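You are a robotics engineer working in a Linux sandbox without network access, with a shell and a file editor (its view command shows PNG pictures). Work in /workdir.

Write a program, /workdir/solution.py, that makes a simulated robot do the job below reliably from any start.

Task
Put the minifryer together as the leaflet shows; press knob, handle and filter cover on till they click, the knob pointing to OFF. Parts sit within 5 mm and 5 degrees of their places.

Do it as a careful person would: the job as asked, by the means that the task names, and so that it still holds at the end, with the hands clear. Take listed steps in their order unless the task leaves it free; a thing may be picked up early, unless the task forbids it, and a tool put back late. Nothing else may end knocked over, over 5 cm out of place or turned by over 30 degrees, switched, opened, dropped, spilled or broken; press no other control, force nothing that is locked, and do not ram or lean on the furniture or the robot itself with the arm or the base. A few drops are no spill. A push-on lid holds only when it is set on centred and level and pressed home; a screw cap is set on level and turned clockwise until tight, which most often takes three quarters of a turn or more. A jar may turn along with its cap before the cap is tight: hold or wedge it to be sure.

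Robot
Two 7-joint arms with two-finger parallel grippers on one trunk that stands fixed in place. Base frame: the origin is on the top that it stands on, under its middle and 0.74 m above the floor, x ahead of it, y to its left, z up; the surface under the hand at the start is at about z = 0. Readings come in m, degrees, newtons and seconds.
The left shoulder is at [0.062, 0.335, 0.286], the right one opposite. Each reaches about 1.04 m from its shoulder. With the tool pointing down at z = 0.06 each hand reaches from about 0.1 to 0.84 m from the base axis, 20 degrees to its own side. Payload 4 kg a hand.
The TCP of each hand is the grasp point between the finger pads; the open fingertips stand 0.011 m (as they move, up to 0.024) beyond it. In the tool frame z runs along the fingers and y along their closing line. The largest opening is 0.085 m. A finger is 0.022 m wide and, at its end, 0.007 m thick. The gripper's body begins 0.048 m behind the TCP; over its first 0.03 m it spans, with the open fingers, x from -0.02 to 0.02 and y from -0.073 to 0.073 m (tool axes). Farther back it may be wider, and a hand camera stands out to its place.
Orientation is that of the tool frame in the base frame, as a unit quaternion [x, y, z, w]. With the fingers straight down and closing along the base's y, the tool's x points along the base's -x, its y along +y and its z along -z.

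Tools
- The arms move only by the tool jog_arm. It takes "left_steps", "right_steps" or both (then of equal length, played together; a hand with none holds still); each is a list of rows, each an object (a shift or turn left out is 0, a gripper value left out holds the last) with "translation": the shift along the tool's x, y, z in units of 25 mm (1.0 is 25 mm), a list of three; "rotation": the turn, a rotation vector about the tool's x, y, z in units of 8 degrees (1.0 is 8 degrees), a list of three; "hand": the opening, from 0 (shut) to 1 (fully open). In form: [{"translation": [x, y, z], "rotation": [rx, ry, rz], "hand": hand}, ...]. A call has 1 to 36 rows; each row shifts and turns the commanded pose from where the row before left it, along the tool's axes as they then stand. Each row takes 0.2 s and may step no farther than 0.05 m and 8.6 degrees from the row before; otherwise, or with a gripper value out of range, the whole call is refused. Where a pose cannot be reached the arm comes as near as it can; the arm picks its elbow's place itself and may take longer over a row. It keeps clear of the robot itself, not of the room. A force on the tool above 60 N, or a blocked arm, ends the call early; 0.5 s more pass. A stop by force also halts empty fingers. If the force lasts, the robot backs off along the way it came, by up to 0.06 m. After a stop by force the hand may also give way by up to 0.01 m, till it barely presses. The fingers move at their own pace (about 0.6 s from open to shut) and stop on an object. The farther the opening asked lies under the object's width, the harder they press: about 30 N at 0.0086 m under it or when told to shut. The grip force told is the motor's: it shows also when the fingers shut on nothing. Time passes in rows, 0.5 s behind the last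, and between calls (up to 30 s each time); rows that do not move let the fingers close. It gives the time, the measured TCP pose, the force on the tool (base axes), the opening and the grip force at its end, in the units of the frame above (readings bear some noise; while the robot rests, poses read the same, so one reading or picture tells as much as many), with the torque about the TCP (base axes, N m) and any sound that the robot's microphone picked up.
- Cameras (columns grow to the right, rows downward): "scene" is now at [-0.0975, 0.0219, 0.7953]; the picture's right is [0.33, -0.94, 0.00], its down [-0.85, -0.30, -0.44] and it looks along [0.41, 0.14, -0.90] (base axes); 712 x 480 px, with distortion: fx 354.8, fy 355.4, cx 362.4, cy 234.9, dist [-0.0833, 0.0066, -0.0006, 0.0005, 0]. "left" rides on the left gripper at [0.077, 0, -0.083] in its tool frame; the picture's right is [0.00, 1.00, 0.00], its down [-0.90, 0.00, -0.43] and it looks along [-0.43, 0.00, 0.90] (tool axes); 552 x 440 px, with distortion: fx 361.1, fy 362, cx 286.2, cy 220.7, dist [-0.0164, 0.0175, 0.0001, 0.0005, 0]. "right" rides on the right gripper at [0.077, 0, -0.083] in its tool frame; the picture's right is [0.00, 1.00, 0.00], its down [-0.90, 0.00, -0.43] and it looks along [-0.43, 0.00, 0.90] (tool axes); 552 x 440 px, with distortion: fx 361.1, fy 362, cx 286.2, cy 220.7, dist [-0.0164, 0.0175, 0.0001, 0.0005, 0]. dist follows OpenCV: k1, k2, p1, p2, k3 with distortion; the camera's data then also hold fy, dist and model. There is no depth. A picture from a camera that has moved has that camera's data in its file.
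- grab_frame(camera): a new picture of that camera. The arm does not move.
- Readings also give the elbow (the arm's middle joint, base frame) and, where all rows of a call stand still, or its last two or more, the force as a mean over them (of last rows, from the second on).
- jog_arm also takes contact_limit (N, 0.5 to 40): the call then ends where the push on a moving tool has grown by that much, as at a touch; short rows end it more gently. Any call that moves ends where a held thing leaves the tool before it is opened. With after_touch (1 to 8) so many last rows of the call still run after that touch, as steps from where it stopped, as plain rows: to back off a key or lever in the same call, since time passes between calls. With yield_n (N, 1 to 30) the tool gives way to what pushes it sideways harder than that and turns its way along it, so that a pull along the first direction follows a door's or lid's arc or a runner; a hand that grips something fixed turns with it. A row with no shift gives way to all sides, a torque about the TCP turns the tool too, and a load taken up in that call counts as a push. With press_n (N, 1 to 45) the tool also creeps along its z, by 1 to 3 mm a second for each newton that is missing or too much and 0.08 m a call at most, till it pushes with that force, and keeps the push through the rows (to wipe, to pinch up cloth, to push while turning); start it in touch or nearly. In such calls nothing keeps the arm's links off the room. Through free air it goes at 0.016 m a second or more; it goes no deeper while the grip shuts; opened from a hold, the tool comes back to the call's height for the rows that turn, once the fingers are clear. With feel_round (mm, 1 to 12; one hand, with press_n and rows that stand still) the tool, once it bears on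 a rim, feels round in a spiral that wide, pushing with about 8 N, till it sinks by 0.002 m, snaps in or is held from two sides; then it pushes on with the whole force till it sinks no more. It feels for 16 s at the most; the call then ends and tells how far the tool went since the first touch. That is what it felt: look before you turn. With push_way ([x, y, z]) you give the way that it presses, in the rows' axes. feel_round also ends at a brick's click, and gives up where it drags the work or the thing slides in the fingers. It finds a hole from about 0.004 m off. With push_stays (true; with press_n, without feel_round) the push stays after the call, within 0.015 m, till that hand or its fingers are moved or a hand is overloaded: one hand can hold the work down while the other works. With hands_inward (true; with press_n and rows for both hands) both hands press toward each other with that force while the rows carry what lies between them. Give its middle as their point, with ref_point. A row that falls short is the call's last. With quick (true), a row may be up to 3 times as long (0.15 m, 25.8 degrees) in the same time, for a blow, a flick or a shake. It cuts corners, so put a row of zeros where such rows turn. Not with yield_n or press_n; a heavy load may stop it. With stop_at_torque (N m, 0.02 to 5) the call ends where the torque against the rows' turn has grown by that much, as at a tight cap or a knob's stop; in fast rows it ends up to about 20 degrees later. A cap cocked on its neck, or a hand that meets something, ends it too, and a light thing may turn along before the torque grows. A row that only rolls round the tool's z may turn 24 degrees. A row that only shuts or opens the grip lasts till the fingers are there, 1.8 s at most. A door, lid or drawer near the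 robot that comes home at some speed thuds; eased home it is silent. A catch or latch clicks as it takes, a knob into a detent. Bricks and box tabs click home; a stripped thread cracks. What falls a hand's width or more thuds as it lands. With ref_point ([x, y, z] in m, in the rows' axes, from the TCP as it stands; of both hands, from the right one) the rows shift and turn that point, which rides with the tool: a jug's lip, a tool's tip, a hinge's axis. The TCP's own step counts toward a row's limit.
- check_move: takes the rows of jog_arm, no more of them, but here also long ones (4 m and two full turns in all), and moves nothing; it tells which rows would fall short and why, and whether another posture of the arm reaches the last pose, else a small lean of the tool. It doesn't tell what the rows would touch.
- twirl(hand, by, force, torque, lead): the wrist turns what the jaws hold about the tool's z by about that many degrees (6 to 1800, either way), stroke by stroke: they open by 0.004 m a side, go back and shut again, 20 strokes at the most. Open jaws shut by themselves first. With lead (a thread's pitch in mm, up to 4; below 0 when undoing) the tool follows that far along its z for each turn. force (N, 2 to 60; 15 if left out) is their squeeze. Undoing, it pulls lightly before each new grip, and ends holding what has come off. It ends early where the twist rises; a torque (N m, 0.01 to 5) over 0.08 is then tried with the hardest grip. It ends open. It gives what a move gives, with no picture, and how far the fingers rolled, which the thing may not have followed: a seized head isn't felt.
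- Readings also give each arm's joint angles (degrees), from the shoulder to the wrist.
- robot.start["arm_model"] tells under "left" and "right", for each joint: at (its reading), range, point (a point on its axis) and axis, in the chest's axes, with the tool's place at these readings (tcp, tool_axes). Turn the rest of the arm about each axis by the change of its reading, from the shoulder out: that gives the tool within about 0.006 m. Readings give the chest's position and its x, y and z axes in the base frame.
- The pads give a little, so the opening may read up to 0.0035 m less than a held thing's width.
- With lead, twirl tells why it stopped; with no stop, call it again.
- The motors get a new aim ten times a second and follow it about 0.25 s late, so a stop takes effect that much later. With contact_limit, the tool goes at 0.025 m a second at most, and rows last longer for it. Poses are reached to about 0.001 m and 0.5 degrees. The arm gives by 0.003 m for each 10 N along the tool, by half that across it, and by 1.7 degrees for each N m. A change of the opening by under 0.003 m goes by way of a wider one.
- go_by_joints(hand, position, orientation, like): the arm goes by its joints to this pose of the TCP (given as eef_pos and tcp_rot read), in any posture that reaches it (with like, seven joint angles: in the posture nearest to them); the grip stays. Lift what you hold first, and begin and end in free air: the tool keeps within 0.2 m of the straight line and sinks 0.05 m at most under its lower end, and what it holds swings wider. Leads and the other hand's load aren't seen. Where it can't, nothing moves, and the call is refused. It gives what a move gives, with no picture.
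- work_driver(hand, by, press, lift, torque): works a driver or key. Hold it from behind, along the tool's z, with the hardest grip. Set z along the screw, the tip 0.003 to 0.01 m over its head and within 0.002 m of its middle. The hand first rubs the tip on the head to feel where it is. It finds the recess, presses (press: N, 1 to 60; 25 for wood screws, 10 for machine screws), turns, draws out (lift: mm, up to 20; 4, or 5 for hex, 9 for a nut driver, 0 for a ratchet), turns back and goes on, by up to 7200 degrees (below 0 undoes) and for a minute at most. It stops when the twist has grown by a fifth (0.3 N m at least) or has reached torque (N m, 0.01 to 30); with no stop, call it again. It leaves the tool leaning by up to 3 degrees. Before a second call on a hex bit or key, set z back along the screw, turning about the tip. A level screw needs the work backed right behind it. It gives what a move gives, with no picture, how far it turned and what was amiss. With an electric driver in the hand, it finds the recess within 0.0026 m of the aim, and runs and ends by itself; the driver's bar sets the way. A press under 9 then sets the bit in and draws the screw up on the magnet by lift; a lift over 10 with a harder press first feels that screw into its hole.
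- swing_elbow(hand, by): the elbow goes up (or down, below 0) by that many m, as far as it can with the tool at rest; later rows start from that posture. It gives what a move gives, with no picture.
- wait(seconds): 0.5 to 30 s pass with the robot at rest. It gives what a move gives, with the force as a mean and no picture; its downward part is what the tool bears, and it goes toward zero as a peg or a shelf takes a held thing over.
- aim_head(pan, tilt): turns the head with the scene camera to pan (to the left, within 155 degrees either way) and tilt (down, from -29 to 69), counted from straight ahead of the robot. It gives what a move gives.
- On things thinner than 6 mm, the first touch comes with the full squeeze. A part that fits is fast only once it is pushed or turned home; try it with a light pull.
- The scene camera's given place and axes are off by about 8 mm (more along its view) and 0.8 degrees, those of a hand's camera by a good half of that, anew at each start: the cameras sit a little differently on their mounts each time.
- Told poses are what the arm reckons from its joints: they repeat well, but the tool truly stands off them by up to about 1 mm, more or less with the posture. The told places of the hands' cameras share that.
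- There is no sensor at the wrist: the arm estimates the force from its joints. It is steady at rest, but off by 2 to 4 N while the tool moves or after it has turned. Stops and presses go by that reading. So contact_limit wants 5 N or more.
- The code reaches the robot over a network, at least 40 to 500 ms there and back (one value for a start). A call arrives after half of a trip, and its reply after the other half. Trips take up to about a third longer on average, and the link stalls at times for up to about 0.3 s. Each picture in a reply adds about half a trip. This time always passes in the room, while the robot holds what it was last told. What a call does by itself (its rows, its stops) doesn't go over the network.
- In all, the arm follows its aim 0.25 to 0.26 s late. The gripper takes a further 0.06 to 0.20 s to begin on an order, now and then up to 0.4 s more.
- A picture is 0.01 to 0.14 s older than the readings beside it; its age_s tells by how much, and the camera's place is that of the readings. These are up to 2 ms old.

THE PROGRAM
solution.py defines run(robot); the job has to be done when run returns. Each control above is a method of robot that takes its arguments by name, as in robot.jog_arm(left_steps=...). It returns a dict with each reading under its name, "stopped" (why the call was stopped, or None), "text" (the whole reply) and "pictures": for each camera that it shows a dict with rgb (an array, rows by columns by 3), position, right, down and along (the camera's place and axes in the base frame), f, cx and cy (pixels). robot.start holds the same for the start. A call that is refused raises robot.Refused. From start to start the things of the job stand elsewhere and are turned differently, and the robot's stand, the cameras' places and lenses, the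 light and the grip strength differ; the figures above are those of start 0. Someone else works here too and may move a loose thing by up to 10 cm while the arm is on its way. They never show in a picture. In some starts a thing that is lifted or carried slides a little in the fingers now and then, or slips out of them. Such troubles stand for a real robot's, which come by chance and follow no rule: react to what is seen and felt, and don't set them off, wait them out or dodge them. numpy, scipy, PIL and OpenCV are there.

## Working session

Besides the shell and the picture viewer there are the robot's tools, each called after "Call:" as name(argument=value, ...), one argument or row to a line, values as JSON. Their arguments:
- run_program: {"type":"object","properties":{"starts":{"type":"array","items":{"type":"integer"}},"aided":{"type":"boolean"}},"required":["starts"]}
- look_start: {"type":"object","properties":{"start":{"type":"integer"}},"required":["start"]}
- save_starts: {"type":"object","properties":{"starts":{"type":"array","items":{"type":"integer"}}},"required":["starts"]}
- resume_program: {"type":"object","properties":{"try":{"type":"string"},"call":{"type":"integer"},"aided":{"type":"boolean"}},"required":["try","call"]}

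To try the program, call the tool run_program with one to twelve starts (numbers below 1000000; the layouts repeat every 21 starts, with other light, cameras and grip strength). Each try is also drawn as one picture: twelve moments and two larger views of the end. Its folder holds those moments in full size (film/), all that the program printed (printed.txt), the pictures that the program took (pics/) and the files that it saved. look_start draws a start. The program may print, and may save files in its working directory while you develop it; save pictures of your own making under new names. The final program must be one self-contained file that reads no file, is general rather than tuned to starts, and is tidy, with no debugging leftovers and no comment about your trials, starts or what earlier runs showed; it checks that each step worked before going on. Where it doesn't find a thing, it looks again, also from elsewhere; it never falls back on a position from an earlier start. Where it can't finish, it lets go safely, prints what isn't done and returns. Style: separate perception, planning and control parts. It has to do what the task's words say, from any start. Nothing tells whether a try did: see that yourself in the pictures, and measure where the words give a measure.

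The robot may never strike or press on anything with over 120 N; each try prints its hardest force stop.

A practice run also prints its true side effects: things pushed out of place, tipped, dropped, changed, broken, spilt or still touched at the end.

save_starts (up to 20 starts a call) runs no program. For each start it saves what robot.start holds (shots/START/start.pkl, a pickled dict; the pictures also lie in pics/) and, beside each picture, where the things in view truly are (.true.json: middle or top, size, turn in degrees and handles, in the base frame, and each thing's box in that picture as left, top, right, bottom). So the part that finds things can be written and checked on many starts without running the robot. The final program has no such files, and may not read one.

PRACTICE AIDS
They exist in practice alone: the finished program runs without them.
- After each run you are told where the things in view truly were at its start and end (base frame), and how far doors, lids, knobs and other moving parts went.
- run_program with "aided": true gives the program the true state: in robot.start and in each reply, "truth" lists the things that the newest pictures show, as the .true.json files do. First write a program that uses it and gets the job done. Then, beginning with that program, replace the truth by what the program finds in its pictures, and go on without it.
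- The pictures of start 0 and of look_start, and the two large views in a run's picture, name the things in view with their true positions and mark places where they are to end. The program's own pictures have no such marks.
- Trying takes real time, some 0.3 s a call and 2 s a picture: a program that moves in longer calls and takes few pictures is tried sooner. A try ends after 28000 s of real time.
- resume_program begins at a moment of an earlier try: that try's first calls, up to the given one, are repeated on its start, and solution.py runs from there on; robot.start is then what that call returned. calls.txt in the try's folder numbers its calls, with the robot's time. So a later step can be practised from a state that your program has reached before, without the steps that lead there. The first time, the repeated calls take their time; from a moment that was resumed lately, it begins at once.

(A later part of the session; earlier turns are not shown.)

```bash
cd /workdir && ls && ls src dev && wc -l src/*.py
```

```text
dev
pics
runs
shots
solution.py
src
start0
dev:
__pycache__
ba.py
base0.py
dims.py
exp1.py
lib.py
mont.py
mounts7.pkl
ortho.py
parts_fitted1.py
parts_nominal.py
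survey_collect.py

src:
00_geometry.py
10_shape.py
11_parts.py
12_gripper.py
20_view.py
21_fit.py
30_arm.py
  109 src/00_geometry.py
  136 src/10_shape.py
  129 src/11_parts.py
   34 src/12_gripper.py
  138 src/20_view.py
   45 src/21_fit.py
   46 src/30_arm.py
  637 total
```

```bash
cd /workdir && cat src/00_geometry.py src/10_shape.py src/11_parts.py src/12_gripper.py
```

```text
"""Assembles the minifryer in the leaflet's order.

The file has five parts: geometry, models, perception, planning and control.
Poses are 4 x 4 matrices in metres; the models are drawn in millimetres.
"""
import itertools
from dataclasses import dataclass, field

import cv2
import numpy as np
from scipy import fft
from scipy.optimize import least_squares
from scipy.spatial.transform import Rotation

# ======================================================================
# Geometry
# ======================================================================

MM = 0.001
X, Y, Z = np.eye(3)


def unit(v):
    return v / np.maximum(np.linalg.norm(v, axis=-1, keepdims=True), 1e-12)


def dot(a, b):
    return np.einsum("...i,...i->...", a, b)


def pose(rotation=np.eye(3), position=(0, 0, 0)):
    result = np.eye(4)
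    result[:3, :3] = rotation
    result[:3, 3] = position
    return result


def shift(x=0.0, y=0.0, z=0.0):
    return pose(position=(x, y, z))


def turn(axis, degrees):
    return pose(Rotation.from_rotvec(np.radians(degrees) * np.asarray(axis, float)).as_matrix())


def inverse(frame):
    return pose(frame[:3, :3].T, -frame[:3, :3].T @ frame[:3, 3])


def apply(frame, points):
    return np.asarray(points) @ frame[:3, :3].T + frame[:3, 3]


def nudge(step):
    """The pose that shifts by step[:3] and turns by the rotation vector step[3:6]."""
    return pose(Rotation.from_rotvec(step[3:6]).as_matrix(), step[:3])


def step_between(a, b):
    """The step for which a @ nudge(step) is b."""
    change = inverse(a) @ b
    return np.r_[change[:3, 3], Rotation.from_matrix(change[:3, :3]).as_rotvec()]


def gap(a, b):
    """The distance (m) and the angle (degrees) between two poses."""
    step = step_between(a, b)
    return np.linalg.norm(step[:3]), np.degrees(np.linalg.norm(step[3:]))


def yaw_of(frame):
    return np.degrees(np.arctan2(frame[1, 0] - frame[0, 1], frame[0, 0] + frame[1, 1]))


def tilt_of(frame):
    return np.degrees(np.arccos(np.clip(frame[2, 2], -1, 1)))


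def wrap(degrees):
    return (degrees + 180) % 360 - 180


def level(frame):
    return shift(*frame[:3, 3]) @ turn(Z, yaw_of(frame))


def box_corners(boxes):
    """The eight corners of each box; a box is a pair of lowest and highest corner."""
    picks = np.array(list(itertools.product((0, 1), repeat=3)))
    return np.asarray(boxes)[:, picks, np.arange(3)]


def box_distance(points, boxes):
    """The signed distance from each point to the nearest of the boxes."""
    outside = np.maximum(boxes[:, 0] - points[:, None], points[:, None] - boxes[:, 1])
    distance = np.linalg.norm(np.maximum(outside, 0), axis=2) + np.minimum(outside.max(axis=2), 0)
    return distance.min(axis=1)


def rays_blocked(eye, points, boxes):
    """For each point and box, whether the box lies between the eye and the point."""
    rays = points - eye
    scale = 1 / np.where(np.abs(rays) < 1e-9, 1e-9, rays)[:, None]
    low, high = (boxes[:, 0] - eye) * scale, (boxes[:, 1] - eye) * scale
    enter, leave = np.minimum(low, high).max(axis=2), np.maximum(low, high).min(axis=2)
    reach = 1 - 0.8 * MM / np.linalg.norm(rays, axis=1, keepdims=True)
    return (enter < leave) & (enter < reach) & (leave > 0)


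# ======================================================================
# Models
# ======================================================================

ANY, DARK, LIGHT, RED, PALE = range(5)  # how the inside of an edge differs from its outside
OUTLINE, CREASE, PAINT, WIRE = range(4)  # why an edge shows


def rounded_rectangle(xs, ys, corner, spacing):
    """Points along a rounded rectangle at z = 0, and their outward normals."""
    centres = np.array([[xs[1] - corner, ys[1] - corner, 0], [xs[0] + corner, ys[1] - corner, 0],
                        [xs[0] + corner, ys[0] + corner, 0], [xs[1] - corner, ys[0] + corner, 0]])
    points, normals = [], []
    for side in range(4):
        a, b = centres[side], centres[(side + 1) % 4]
        count = round(corner * np.pi / 2 / spacing)
        places = [(a, side + (i + 0.5) / count) for i in range(count)]
        count = round(np.linalg.norm(b - a) / spacing)
        places += [(a + (b - a) * (i + 0.5) / count, side + 1) for i in range(count)]
        for centre, quarters in places:
            normals.append(np.cos(quarters * np.pi / 2) * X + np.sin(quarters * np.pi / 2) * Y)
            points.append(centre + corner * normals[-1])
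    return np.array(points), np.array(normals)


class Shape:
    """A rigid thing: samples of the edges that show in pictures, and boxes that fill it.

    An edge is a strip of a cylinder (of radius 0 if it is sharp) between two faces.
    """

    def __init__(self, spacing):
        self.spacing = spacing
        self.edges = {}
        self.boxes = np.zeros((0, 2, 3))
        self.opaque = np.zeros(0, bool)

    def box(self, xs, ys, zs, opaque=True):
        self.boxes = np.concatenate([self.boxes, [np.sort([xs, ys, zs]).T * MM]])
        self.opaque = np.append(self.opaque, opaque)
        return len(self.boxes) - 1

    def add(self, points, tangent, face_a, face_b, radius, kind, look, owner=-1):
        count = len(points)
        vectors = dict(point=points * MM, tangent=tangent, face_a=face_a, face_b=face_b)
        scalars = dict(radius=radius * MM, kind=kind, look=look, owner=owner)
        new = {key: np.broadcast_to(value, (count, 3)) for key, value in vectors.items()}
        new.update({key: np.full(count, value) for key, value in scalars.items()})
        self.edges = {key: np.concatenate([self.edges.get(key, value[:0]), value]) for key, value in new.items()}

    def line(self, a, b, face_a, face_b, radius, kind, look, owner=-1):
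        a, b = np.array(a, float), np.array(b, float)
        count = max(1, round(np.linalg.norm(b - a) / self.spacing))
        points = a + np.outer((np.arange(count) + 0.5) / count, b - a)
        self.add(points, unit(b - a), face_a, face_b, radius, kind, look, owner)

    def ring(self, xs, ys, z, corner, kind, look, radius=0, up=1, out=1, owner=-1):
        """A level edge round a rounded rectangle; out = -1 makes it the rim of a hole."""
        points, normals = rounded_rectangle(xs, ys, corner, self.spacing)
        points = points - out * radius * normals + (z - up * radius) * Z
        self.add(points, np.cross(Z, normals), up * Z, out * normals, radius, kind, look, owner)

    def block(self, xs, ys, zs, look, radius=0, corner=0, kind=OUTLINE, solid=True, ends=(-1, 1)):
        """An upright prism with its edges rounded by radius and its corners by corner."""
        corner = max(corner, radius)
        inset = 0.3 * corner * np.array([1, -1])
        owner = self.box(xs + inset, ys + inset, zs) if solid else -1
        for up in ends:
            self.ring(xs, ys, zs[max(up, 0)], corner, kind, look, radius, up, owner=owner)
        for sx, sy in itertools.product((-1, 1), repeat=2):
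            x, y = xs[max(sx, 0)] - sx * corner, ys[max(sy, 0)] - sy * corner
            self.line((x, y, zs[0] + radius), (x, y, zs[1] - radius), sx * X, sy * Y, corner, OUTLINE, look, owner)

    def walls(self, xs, ys, zs, thickness, opaque=True):
        for end, inward in ((0, thickness), (1, -thickness)):
            self.box((xs[end], xs[end] + inward), ys, zs, opaque)
            self.box(xs, (ys[end], ys[end] + inward), zs, opaque)

    def tub(self, half_x, half_y, zs, corner, thickness):
        """Walls round the origin, with a post in each rounded corner."""
        for side in (-1, 1):
            self.box((side * half_x, side * (half_x - thickness)), span(half_y - 0.75 * corner), zs)
            self.box(span(half_x - 0.75 * corner), (side * half_y, side * (half_y - thickness)), zs)
            for end in (-1, 1):
                post = 0.3 * corner + np.array([0, 0.7 * thickness])
                self.box(side * (half_x - post), end * (half_y - post), zs)

    def spot(self, x, y, z, radius, look):
        self.ring(span(radius, x), span(radius, y), z, radius, PAINT, look)

    def loop(self, xs, ys, z, stroke):
        """A white oval of the lettering."""
        corner = 0.49 * min(np.ptp(xs), np.ptp(ys))
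        self.ring(xs, ys, z, corner, PAINT, LIGHT)
        self.ring(xs - span(stroke), ys - span(stroke), z, corner - stroke, PAINT, DARK)

    def wire(self, corners, radius, bend):
        """A bent rod, whose bends take up the length bend on each side of a corner."""
        corners = np.array(corners, float)
        for a, b in zip(corners, corners[1:]):
            along = unit(b - a) * bend
            owner = self.box(*np.c_[np.minimum(a, b) - radius, np.maximum(a, b) + radius], opaque=False)
            self.line(a + along, b - along, Z, Z, radius, WIRE, ANY, owner)
            self.line(b - along, a + along, Z, Z, radius, WIRE, ANY, owner)

    def hoop(self, xs, ys, z, corner, radius):
        points, normals = rounded_rectangle(xs, ys, corner, self.spacing)
        for side in (-1, 1):
            self.add(points + z * Z, side * np.cross(Z, normals), Z, Z, radius, WIRE, ANY)

    @property
    def bounds(self):
        return np.array([self.boxes[:, 0].min(axis=0), self.boxes[:, 1].max(axis=0)])

    def contours(self, eye):
        """Each edge sample as seen from eye: its point, outward direction, look and whether it shows."""
        edges = self.edges
        kind, face_a, face_b = edges["kind"], edges["face_a"], edges["face_b"]
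        sight = unit(eye - edges["point"])
        facing_a, facing_b = dot(face_a, sight), dot(face_b, sight)
        outward = unit(np.cross(edges["tangent"], sight))
        away = np.where((kind == PAINT)[:, None], face_b, face_a + face_b)
        outward[(kind != WIRE) & (dot(outward, away) < 0)] *= -1
        outline = (kind <= CREASE) & (facing_a * facing_b < 0)
        crease = (kind == CREASE) & (np.minimum(facing_a, facing_b) > 0.2)
        shows = outline | crease | (kind == WIRE) | ((kind == PAINT) & (facing_a > 0.2))
        shows &= np.abs(dot(edges["tangent"], sight)) < 0.95
        bulge = np.where(crease[:, None], unit(away), outward)
        points = edges["point"] + edges["radius"][:, None] * bulge
        return points, outward, np.where(crease, ANY, edges["look"]), shows


def span(half, centre=0):
    return np.array([centre - half, centre + half])


# Every part stands on z = 0 of its own frame. In the finished fryer all frames are
# parallel, with +y toward the control head and -x toward its OFF mark.

def housing_shape():
    shape = Shape(5)
    shape.hoop(span(81.8), span(86.7), 117.3, 14.0, 1.7)
    shape.block(span(83), span(88), (14, 116), ANY, corner=9.5, solid=False, ends=())
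    shape.tub(82, 87, (8, 117), 14, 2)
    shape.block(span(85.5), span(90.5), (0, 14.0), DARK, radius=3, corner=5.0)
    shape.spacing = 3
    shape.block(span(20.0), (-127.9, -88), (97.0, 124.0), DARK, radius=4.7)
    socket = span(34.5), (87, 136.2), (8.0, 100.0)
    shape.block(*socket, DARK, solid=False, ends=(1,))
    shape.walls(*socket, 3)
    return shape


def pan_shape():
    shape = Shape(5)
    flange = span(84.0), span(89.0), (98.8, 99.8)
    shape.block(*flange, DARK, corner=22.0, solid=False)
    shape.ring(span(72.9), span(77.9), flange[2][1], 11.2, CREASE, ANY, out=-1)
    shape.block(span(74.0), span(79.5), (0, 96), DARK, radius=4.0, corner=14.0, solid=False, ends=(-1,))
    shape.tub(83, 88, (98, 99), 22, 9)
    shape.tub(74, 79, (1, 98), 13, 1)
    shape.box(span(69), span(74), (1, 3))
    return shape


def head_shape():
    shape = Shape(4)
    waist, top = 71.0, 146.0
    shape.block(span(49.6), span(22.7), (waist, top), DARK, radius=4.7)
    shape.block(span(29.0), span(17.8, -0.6), (0, waist), DARK, radius=1.5, ends=(-1,))
    riser, back, arm, floor = 20.0, -46.0, 98.5, 4.5
    wide, narrow, tip = 54.0, 20.0, -172.6
    half = [(riser, -20, arm), (riser, back, arm), (riser, back, floor), (wide, -64.0, floor),
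            (wide, tip, floor), (narrow, tip, floor), (narrow, -86.0, floor)]
    shape.wire(half + [(-x, y, z) for x, y, z in reversed(half)], 2.5, 8)
    shape.spacing = 2
    shaft = 2.8
    shape.block(span(shaft), span(shaft), (top, 154.0), ANY, corner=shaft, ends=(1,))
    shape.spot(40.4, -11.2, top + 0.5, 2.7, RED)
    shape.spacing, ink = 1.2, top + 0.3
    shape.loop((-35.6, -29.9), (-2.9, 3.2), ink, 1.3)
    for x in (-28.9, -23.9):
        shape.ring((x, x + 1.3), (-2.6, 3.0), ink, 0, PAINT, LIGHT)
        for y, out in ((3.0, Y), (2.0, -Y), (0.3, Y), (-0.7, -Y)):
            shape.line((x + 2, y, ink), (x + 5, y, ink), Z, out, 0, PAINT, LIGHT)
    shape.ring((20.8, 22.7), (-3.4, 3.4), ink, 0, PAINT, LIGHT)
    shape.loop((24.7, 29.5), (-1.2, 3.7), ink, 1.5)
    shape.loop((30.4, 35.2), (-3.4, 3.7), ink, 1.5)
    shape.loop((19.1, 22.8), (12.2, 17.1), ink, 1.3)
    return shape


def knob_shape():
    shape = Shape(2)
    disc, waist, top = 16.0, 10.3, 22.3
    shape.block(span(disc), span(disc), (0, waist), RED, radius=1.2, corner=disc)
    shape.block(span(15.0), span(6.0), (waist, top), RED, radius=2.5, ends=(1,))
    shape.spacing = 1
    shape.ring((-13.5, -1.9), span(1.2), top, 0, PAINT, PALE)
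    return shape


def basket_shape():
    shape = Shape(4)
    shape.hoop(span(63.0), span(63.0), 60.5, 10.8, 1.0)
    shape.walls(span(64), span(64), (0, 60), 4, opaque=False)
    shape.box(span(60), span(60), (0, 2), opaque=False)
    shape.spacing = 2
    strap, root, tip, under, deck = span(10.8), -62.8, -121.8, 89.0, 91.0
    shape.block(strap, (root - 2.0, root), (64, under), ANY, ends=())
    shape.block(strap, (tip, root), (under, deck), ANY)
    shape.block(span(7.0), span(5.0, -108.0), (deck, 103.3), ANY, radius=2.0, ends=(1,))
    return shape


def handle_shape():
    shape = Shape(3)
    top = 18.0
    shape.block(span(12.8), (-84.7, 11.7), (0, top), DARK, radius=2.5)
    shape.spacing = 2
    shape.spot(0, 0, top + 0.7, 6.9, RED)
    return shape


def lid_shape():
    shape = Shape(5)
    deck = 26.0
    shape.block(span(83.1), span(88.1), (6.7, deck), ANY, kind=CREASE)
    shape.box(span(70), span(75), (0, 6), opaque=False)
    shape.spacing = 3
    shape.block(span(40.0), span(8.0, -8.0), (deck, 52.0), DARK, radius=4.2, ends=(1,))
    shape.ring(span(50.0), (-76.0, -30.0), deck + 0.6, 0, PAINT, DARK)
    vent, wide, deep, wall, mouth, top = 52.0, 33.0, 23.0, 3.0, 12.0, 35.5
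    for sx in (-1, 1):
        owner = shape.box((sx * wide, sx * (wide - wall)), span(deep, vent), (deck, top))
        for z, up in ((deck, -Z), (top, Z)):
            for x, y, out in ((wide, deep, sx * X), (wide - wall, deep - wall, -sx * X)):
                shape.line((sx * x, vent - y, z), (sx * x, vent + y, z), up, out, 0, OUTLINE, DARK, owner)
        for sy in (-1, 1):
            owner = shape.box((sx * mouth, sx * wide), (vent + sy * deep, vent + sy * (deep - wall)), (deck, top))
            for z, up in ((deck, -Z), (top, Z)):
                for x, y, out in ((wide, deep, sy * Y), (wide - wall, deep - wall, -sy * Y)):
                    ends = (sx * mouth, vent + sy * y, z), (sx * x, vent + sy * y, z)
                    shape.line(*ends, up, out, 0, OUTLINE, DARK, owner)
    for slot in range(-5, 6, 2):
        shape.ring(span(2.5, slot * 4.2), span(14.2, vent), deck + 0.4, 2, PAINT, DARK)
    return shape


def filter_shape():
    shape = Shape(2)
    shape.block(span(28.2), span(18.2), (0, 8.6), ANY, kind=CREASE)
    return shape


def cover_shape():
    shape = Shape(3)
    top = 13.0
    shape.block(span(36.0), span(26.0), (11, top), ANY, kind=CREASE, ends=(1,))
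    shape.block(span(36.0), span(26.0), (0, 11), ANY, corner=3.0, ends=(-1,))
    for slot in range(-5, 6, 2):
        shape.ring(span(2.6, slot * 4.2), span(14.4), top + 0.7, 2, PAINT, DARK)
    return shape


CAMERA_MOUNT = pose(np.array([[0, -0.9026, -0.4305], [1, 0, 0], [0, -0.4305, 0.9026]]), (0.077, 0, -0.083))
FULL_OPENING = 0.085


def fingertip(opening):
    """How far the fingertips stand beyond the TCP at this opening."""
    return np.sqrt(0.0575 ** 2 - (opening / 2 - 0.0057) ** 2) - 0.033


def gripper_boxes(opening):
    """Boxes that hold the hand, in the tool frame. The first two are the finger pads."""
    half, tip = opening / 2 / MM, fingertip(opening) / MM
    knuckle = 62 + half / 7
    finger = [(span(11), (half, half + 7), (tip - 38, tip)),
              (span(8), (half + 7, half + 13), (tip - 38, tip - 5)),
              (span(19), (half + 3, half + 20), (tip - 54, tip - 37)),
              (span(14), (half + 18, half + 31), (tip - 56, tip - 43))]
    for share in (0.25, 0.5, 0.75, 1):
        outer = half + 31 + share * (knuckle - half - 31)
        inner = (half + 3) * (1 - share)
        finger.append((span(19), (inner, max(outer + 3, half + 26)), (tip - 62 - 36 * share, tip - 46 - 34 * share)))
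    hand = Shape(1)
    for xs, ys, zs in finger:
        for side in (-1, 1):
            hand.box(xs, side * np.array(ys), zs)
    hand.box(span(20), span(30), (-100, -48))
    hand.box(span(38), span(38), (-160, -95))
    hand.box((-56, -30), span(18), (-122, -82))
    hand.box((66, 102), span(13), (-114, -79))
    hand.box((38, 70), span(5), (-126, -100))
    hand.box((38, 82), span(46), (-175, -138))
    return hand.boxes
```

```bash
cd /workdir && cat src/20_view.py src/21_fit.py src/30_arm.py
```

```text
# ======================================================================
# Perception
# ======================================================================

# Rows: brightness, redness and blueness from red, green and blue.
CHANNELS = np.float32([[0.3, 0.5, 0.2], [0.8, -0.6, -0.2], [-0.4, -0.2, 0.6]])
BLOOM = 0.7  # how much the bright side of a blurred edge spills over the dark one


class View:
    """A picture with its camera's pose, its lens and its gradients."""

    def __init__(self, picture, hand=None, opening=FULL_OPENING):
        self.rgb = np.ascontiguousarray(picture["rgb"], np.uint8)
        self.hand, self.opening = hand, opening
        self.focal = np.array([picture["f"], picture.get("fy", picture["f"])])
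        self.centre = np.array([picture["cx"], picture["cy"]])
        self.distortion = np.array(picture.get("dist", np.zeros(5)), float)
        axes = np.array([picture["right"], picture["down"], picture["along"]]).T
        self.told = pose(Rotation.from_matrix(axes).as_matrix(), picture["position"])
        self.tool = self.told @ inverse(CAMERA_MOUNT)
        self.colours = cv2.GaussianBlur(self.rgb.astype(np.float32) @ CHANNELS.T, (0, 0), 0.7)
        self.slopes = [cv2.Scharr(self.colours, -1, *order, scale=1 / 32) for order in ((1, 0), (0, 1))]
        self.grain = max(0.25, float(np.median(np.abs(self.slopes[0][..., 0]))))
        self.correct(np.eye(4))

    def correct(self, mount_error):
        """Takes the camera's true seat into account and masks out the hand's own fingers."""
        self.pose = self.told @ mount_error
        self.free = np.full(self.rgb.shape[:2], 255, np.uint8)
        if self.hand:
            for corners in box_corners(gripper_boxes(self.opening)[:-5]):
                pixels, depth = self.project(apply(self.tool, corners))
                if depth.min() > 0.005:
                    cv2.fillConvexPoly(self.free, cv2.convexHull(np.round(pixels).astype(np.int32)), 0)
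        self.free = cv2.erode(self.free, np.ones((7, 7), np.uint8), borderValue=0)

    def project(self, points):
        """The pixels and depths of points given in the base frame."""
        local = (points - self.pose[:3, 3]) @ self.pose[:3, :3]
        flat = local[..., :2] / np.maximum(local[..., 2:], 1e-3)
        x, y = flat[..., 0], flat[..., 1]
        k1, k2, p1, p2, _ = self.distortion
        r2 = np.minimum(x * x + y * y, 2.0)
        radial = 1 + k1 * r2 + k2 * r2 * r2
        near = r2 < 2.0
        bent = np.stack([x * radial + near * (2 * p1 * x * y + p2 * (r2 + 2 * x * x)),
                         y * radial + near * (2 * p2 * x * y + p1 * (r2 + 2 * y * y))], axis=-1)
        return bent * self.focal + self.centre, local[..., 2]

    def rays(self, pixels):
        """The directions of pixels in the camera's frame."""
        lens = np.array([[self.focal[0], 0, self.centre[0]], [0, self.focal[1], self.centre[1]], [0, 0, 1]])
        flat = cv2.undistortPoints(np.array(pixels, float).reshape(-1, 1, 2), lens, self.distortion)[:, 0]
        return np.c_[flat, np.ones(len(flat))]

    def sees(self, points):
        pixels, depth = self.project(points)
        return (sample(self.free, pixels) == 255) & (depth > 0.02)


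def sample(image, pixels):
    """The image's values at an array of pixels; zero outside it."""
    grid = np.clip(pixels, -9, 30000).astype(np.float32)
    if grid.size == 0:
        return np.zeros(pixels.shape[:-1] + image.shape[2:], image.dtype)
    values = cv2.remap(image, grid if grid.ndim == 3 else grid[None], None, cv2.INTER_LINEAR)
    return values.reshape(pixels.shape[:-1] + image.shape[2:])


class Trace:
    """The edges that a shape at a given pose should show in one view.

    others lists the (shape, pose) pairs that may hide it.
    """

    def __init__(self, view, shape, frame, others=()):
        self.view = view
        eye = apply(inverse(frame), view.pose[:3, 3])
        points, outward, look, shows = shape.contours(eye)
        index = np.flatnonzero(shows)
        hidden = rays_blocked(eye, points[index], shape.boxes) & shape.opaque
        hidden &= shape.edges["owner"][index, None] != np.arange(len(shape.boxes))
        index = index[~hidden.any(axis=1)]
        self.unhidden = len(index)
        index = index[view.sees(apply(frame, points[index]))]
        for other, place in others:
            into = inverse(place) @ frame
            ends = apply(into, eye), apply(into, points[index])
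            if rays_blocked(*ends, other.bounds[None]).any():
                index = index[~rays_blocked(*ends, other.boxes[other.opaque]).any(axis=1)]
        self.index, self.points, self.look = index, points[index], look[index]
        kind = shape.edges["kind"][index]
        self.glossy = np.where((kind == OUTLINE) & (self.look == DARK), 0.4, 0.0)  # black may outshine its ground
        self.weight = np.where(kind == WIRE, 0.25, 1.0)  # highlights blur a wire's edges
        self.pixels = view.project(apply(frame, self.points))[0]
        moved = view.project(apply(frame, self.points[:, None] + 1e-5 * np.eye(3)))[0]
        flow = (moved - self.pixels[:, None]) / 1e-5
        along = np.einsum("nij,ni->nj", flow, shape.edges["tangent"][index])
        self.normals = unit(along[:, ::-1] * (1, -1))
        self.normals[dot(np.einsum("nij,ni->nj", flow, outward[index]), self.normals) < 0] *= -1
        push = np.einsum("nij,nj->ni", flow, self.normals)
        self.jacobian = np.c_[push, np.cross(self.points, push)]

    def search(self, reach, keep=4):
        """The offsets (pixels) and qualities (0 to 1) of the best matching edges across each sample."""
        offsets = np.arange(-reach - 1, reach + 2, 1.0)
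        pixels = self.pixels[:, None] + offsets[:, None] * self.normals[:, None]
        slope_x, slope_y = (sample(slope, pixels) for slope in self.view.slopes)
        nx, ny = self.normals.T[:, :, None, None]
        across, along = slope_x * nx + slope_y * ny, slope_y * nx - slope_x * ny
        look = self.look[:, None]
        strength = np.choose(look, [np.linalg.norm(across, axis=2), across[..., 0], -across[..., 0],
                                    -across[..., 1], across[..., 1]])
        strength = np.maximum(strength, -self.glossy[:, None] * strength)
        skew = np.choose(look, [np.linalg.norm(along, axis=2)] + 2 * [along[..., 0]] + 2 * [along[..., 1]])
        before, peak, after = strength[:, :-2], strength[:, 1:-1], strength[:, 2:]
        valid = (peak > before) & (peak >= after) & (peak > 2.5 * self.view.grain)
        valid &= (np.abs(skew[:, 1:-1]) < 0.6 * peak) & (sample(self.view.free, pixels[:, 1:-1]) == 255)
        light = sample(self.view.colours, pixels)[..., 0]
        profile = np.log(np.maximum(strength, 0.1))
        bend = np.minimum(np.diff(profile, 2), -0.15)
        profile += BLOOM * np.log(light + 14)
        place = offsets[1:-1] + np.clip(0.5 * (profile[:, :-2] - profile[:, 2:]) / bend, -1.5, 1.5)
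        peak = np.where(valid, peak, 0)
        floor = 2 * self.view.grain + 0.01 * light[:, 1:-1]
        quality = peak ** 2 / (peak ** 2 + floor ** 2) * np.sqrt(peak / (peak.max(axis=1, keepdims=True) + 1e-6))
        best = np.argsort(-quality, axis=1)[:, :keep]
        return np.take_along_axis(place, best, axis=1), np.take_along_axis(quality, best, axis=1)


def match(places, qualities, expected, blur):
    """For each sample, the likeliest edge offset near the expected one, and the trust in it."""
    weights = qualities * np.exp(-0.5 * ((places - expected[:, None]) / blur) ** 2)
    total = weights.sum(axis=1)
    return dot(weights, places) / (total + 1e-9), total / (total + 0.15)


@dataclass
class Fit:
    frame: np.ndarray
    score: float  # the share of the expected edges that were found
    count: int  # how many edge samples were in sight


WIDE = ((16, 6.0), (10, 3.0), (5, 1.5), (3, 0.9), (3, 0.7))  # search reach and tolerance, in pixels
CLOSE = WIDE[1:]
FINE = WIDE[2:]


def freedom(across, height, tilt, yaw):
    """How far a pose may be expected to be off, from millimetres and degrees."""
    return np.r_[np.array([across, across, height]) * MM, np.radians([tilt, tilt, yaw])]


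def judge(shape, frame, views, others=()):
    found = []
    for view in views:
        trace = Trace(view, shape, frame, others)
        if len(trace.index):
            places, qualities = trace.search(3)
            found.extend((qualities * np.exp(-0.5 * places ** 2)).max(axis=1))
    return Fit(frame, float(np.sum(found)) / (len(found) + 5), len(found))


def fit_edges(shape, guess, views, spread, others=(), schedule=CLOSE):
    """Moves a shape from the guess till its edges lie on those of the views."""
    frame = guess
    for reach, blur in schedule:
        traces = [trace for trace in (Trace(view, shape, frame, others) for view in views) if len(trace.index)]
        if not traces:
            break
        jacobian = np.concatenate([trace.jacobian for trace in traces])
        places, qualities = (np.concatenate(found) for found in zip(*(trace.search(reach) for trace in traces)))
        away, step = step_between(guess, frame), np.zeros(6)
        for tolerance in blur * np.linspace(1.3, 0.9, 6):
            offsets, trust = match(places, qualities, jacobian @ step, tolerance)
            weighted = jacobian.T * trust * np.concatenate([t.weight for t in traces]) / max(blur, 1.0) ** 2
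            step = np.linalg.solve(weighted @ jacobian + np.diag(spread ** -2), weighted @ offsets - away / spread ** 2)
        frame = frame @ nudge(step)
    return judge(shape, frame, views, others)


# ======================================================================
# Planning
# ======================================================================

class Arm:
    """The kinematics of one arm, with its elbow kept upright over the line from shoulder to wrist."""

    SWIVEL = 2

    def __init__(self, model, chest):
        self.rest, self.limits = np.array(model["at"]), np.array(model["range"])
        self.points = apply(chest, model["point"])
        self.axes = unit(np.array(model["axis"]) @ chest[:3, :3].T)
        self.tool = chest @ pose(Rotation.from_matrix(np.array(model["tool_axes"]).T).as_matrix(), model["tcp"])
        self.shoulder = np.r_[self.points[0, :2], self.points[1, 2]]

    def forward(self, joints):
        """For rows of joint angles: the tool poses, and the joints' points and axes."""
        frames = np.tile(np.eye(4), (len(joints), 1, 1))
        points, axes = [], []
        for point, axis, angles in zip(self.points, self.axes, np.radians(joints - self.rest).T):
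            points.append(frames[:, :3, :3] @ point + frames[:, :3, 3])
            axes.append(frames[:, :3, :3] @ axis)
            frames[:, :3, :3] = frames[:, :3, :3] @ Rotation.from_rotvec(np.outer(angles, axis)).as_matrix()
            frames[:, :3, 3] = points[-1] - frames[:, :3, :3] @ point
        return frames @ self.tool, np.stack(points, axis=1), np.stack(axes, axis=1)

    def solve(self, tools):
        """For tool poses: the joint angles, and their margins (degrees; below 0 if out of reach)."""
        tools = np.array(tools)
        reach = tools[:, :3] @ np.append(apply(inverse(self.tool), self.points[5]), 1) - self.shoulder
        joints = np.tile([0.0, 30, 0, 85, 0, 65, 0], (len(tools), 1))
        joints[:, 0] = np.degrees(np.arctan2(reach[:, 1], reach[:, 0])) * self.axes[0, 2]
        for _ in range(25):
            frames, points, axes = self.forward(joints)
            twist = Rotation.from_matrix(tools[:, :3, :3] @ frames[:, :3, :3].transpose(0, 2, 1)).as_rotvec()
            error = np.c_[reach + self.shoulder - points[:, 5], 0.3 * twist]
            columns = np.concatenate([np.cross(axes, points[:, 5:6] - points), 0.3 * axes], axis=2)
            columns[:, self.SWIVEL] = 0
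            normal = columns @ columns.transpose(0, 2, 1) + 2e-4 * np.eye(7)
            joints = wrap(joints + np.clip(np.degrees(np.linalg.solve(normal, columns @ error[..., None])[..., 0]), -25, 25))
        room = np.minimum(joints - self.limits[:, 0], self.limits[:, 1] - joints)
        room[:, 3] = np.minimum(4 * (self.limits[3, 1] - joints[:, 3]), joints[:, 3] - 12)  # neither folded nor straight
        return joints, np.where(np.linalg.norm(error, axis=1) < 2 * MM, room.min(axis=1), -90)
```

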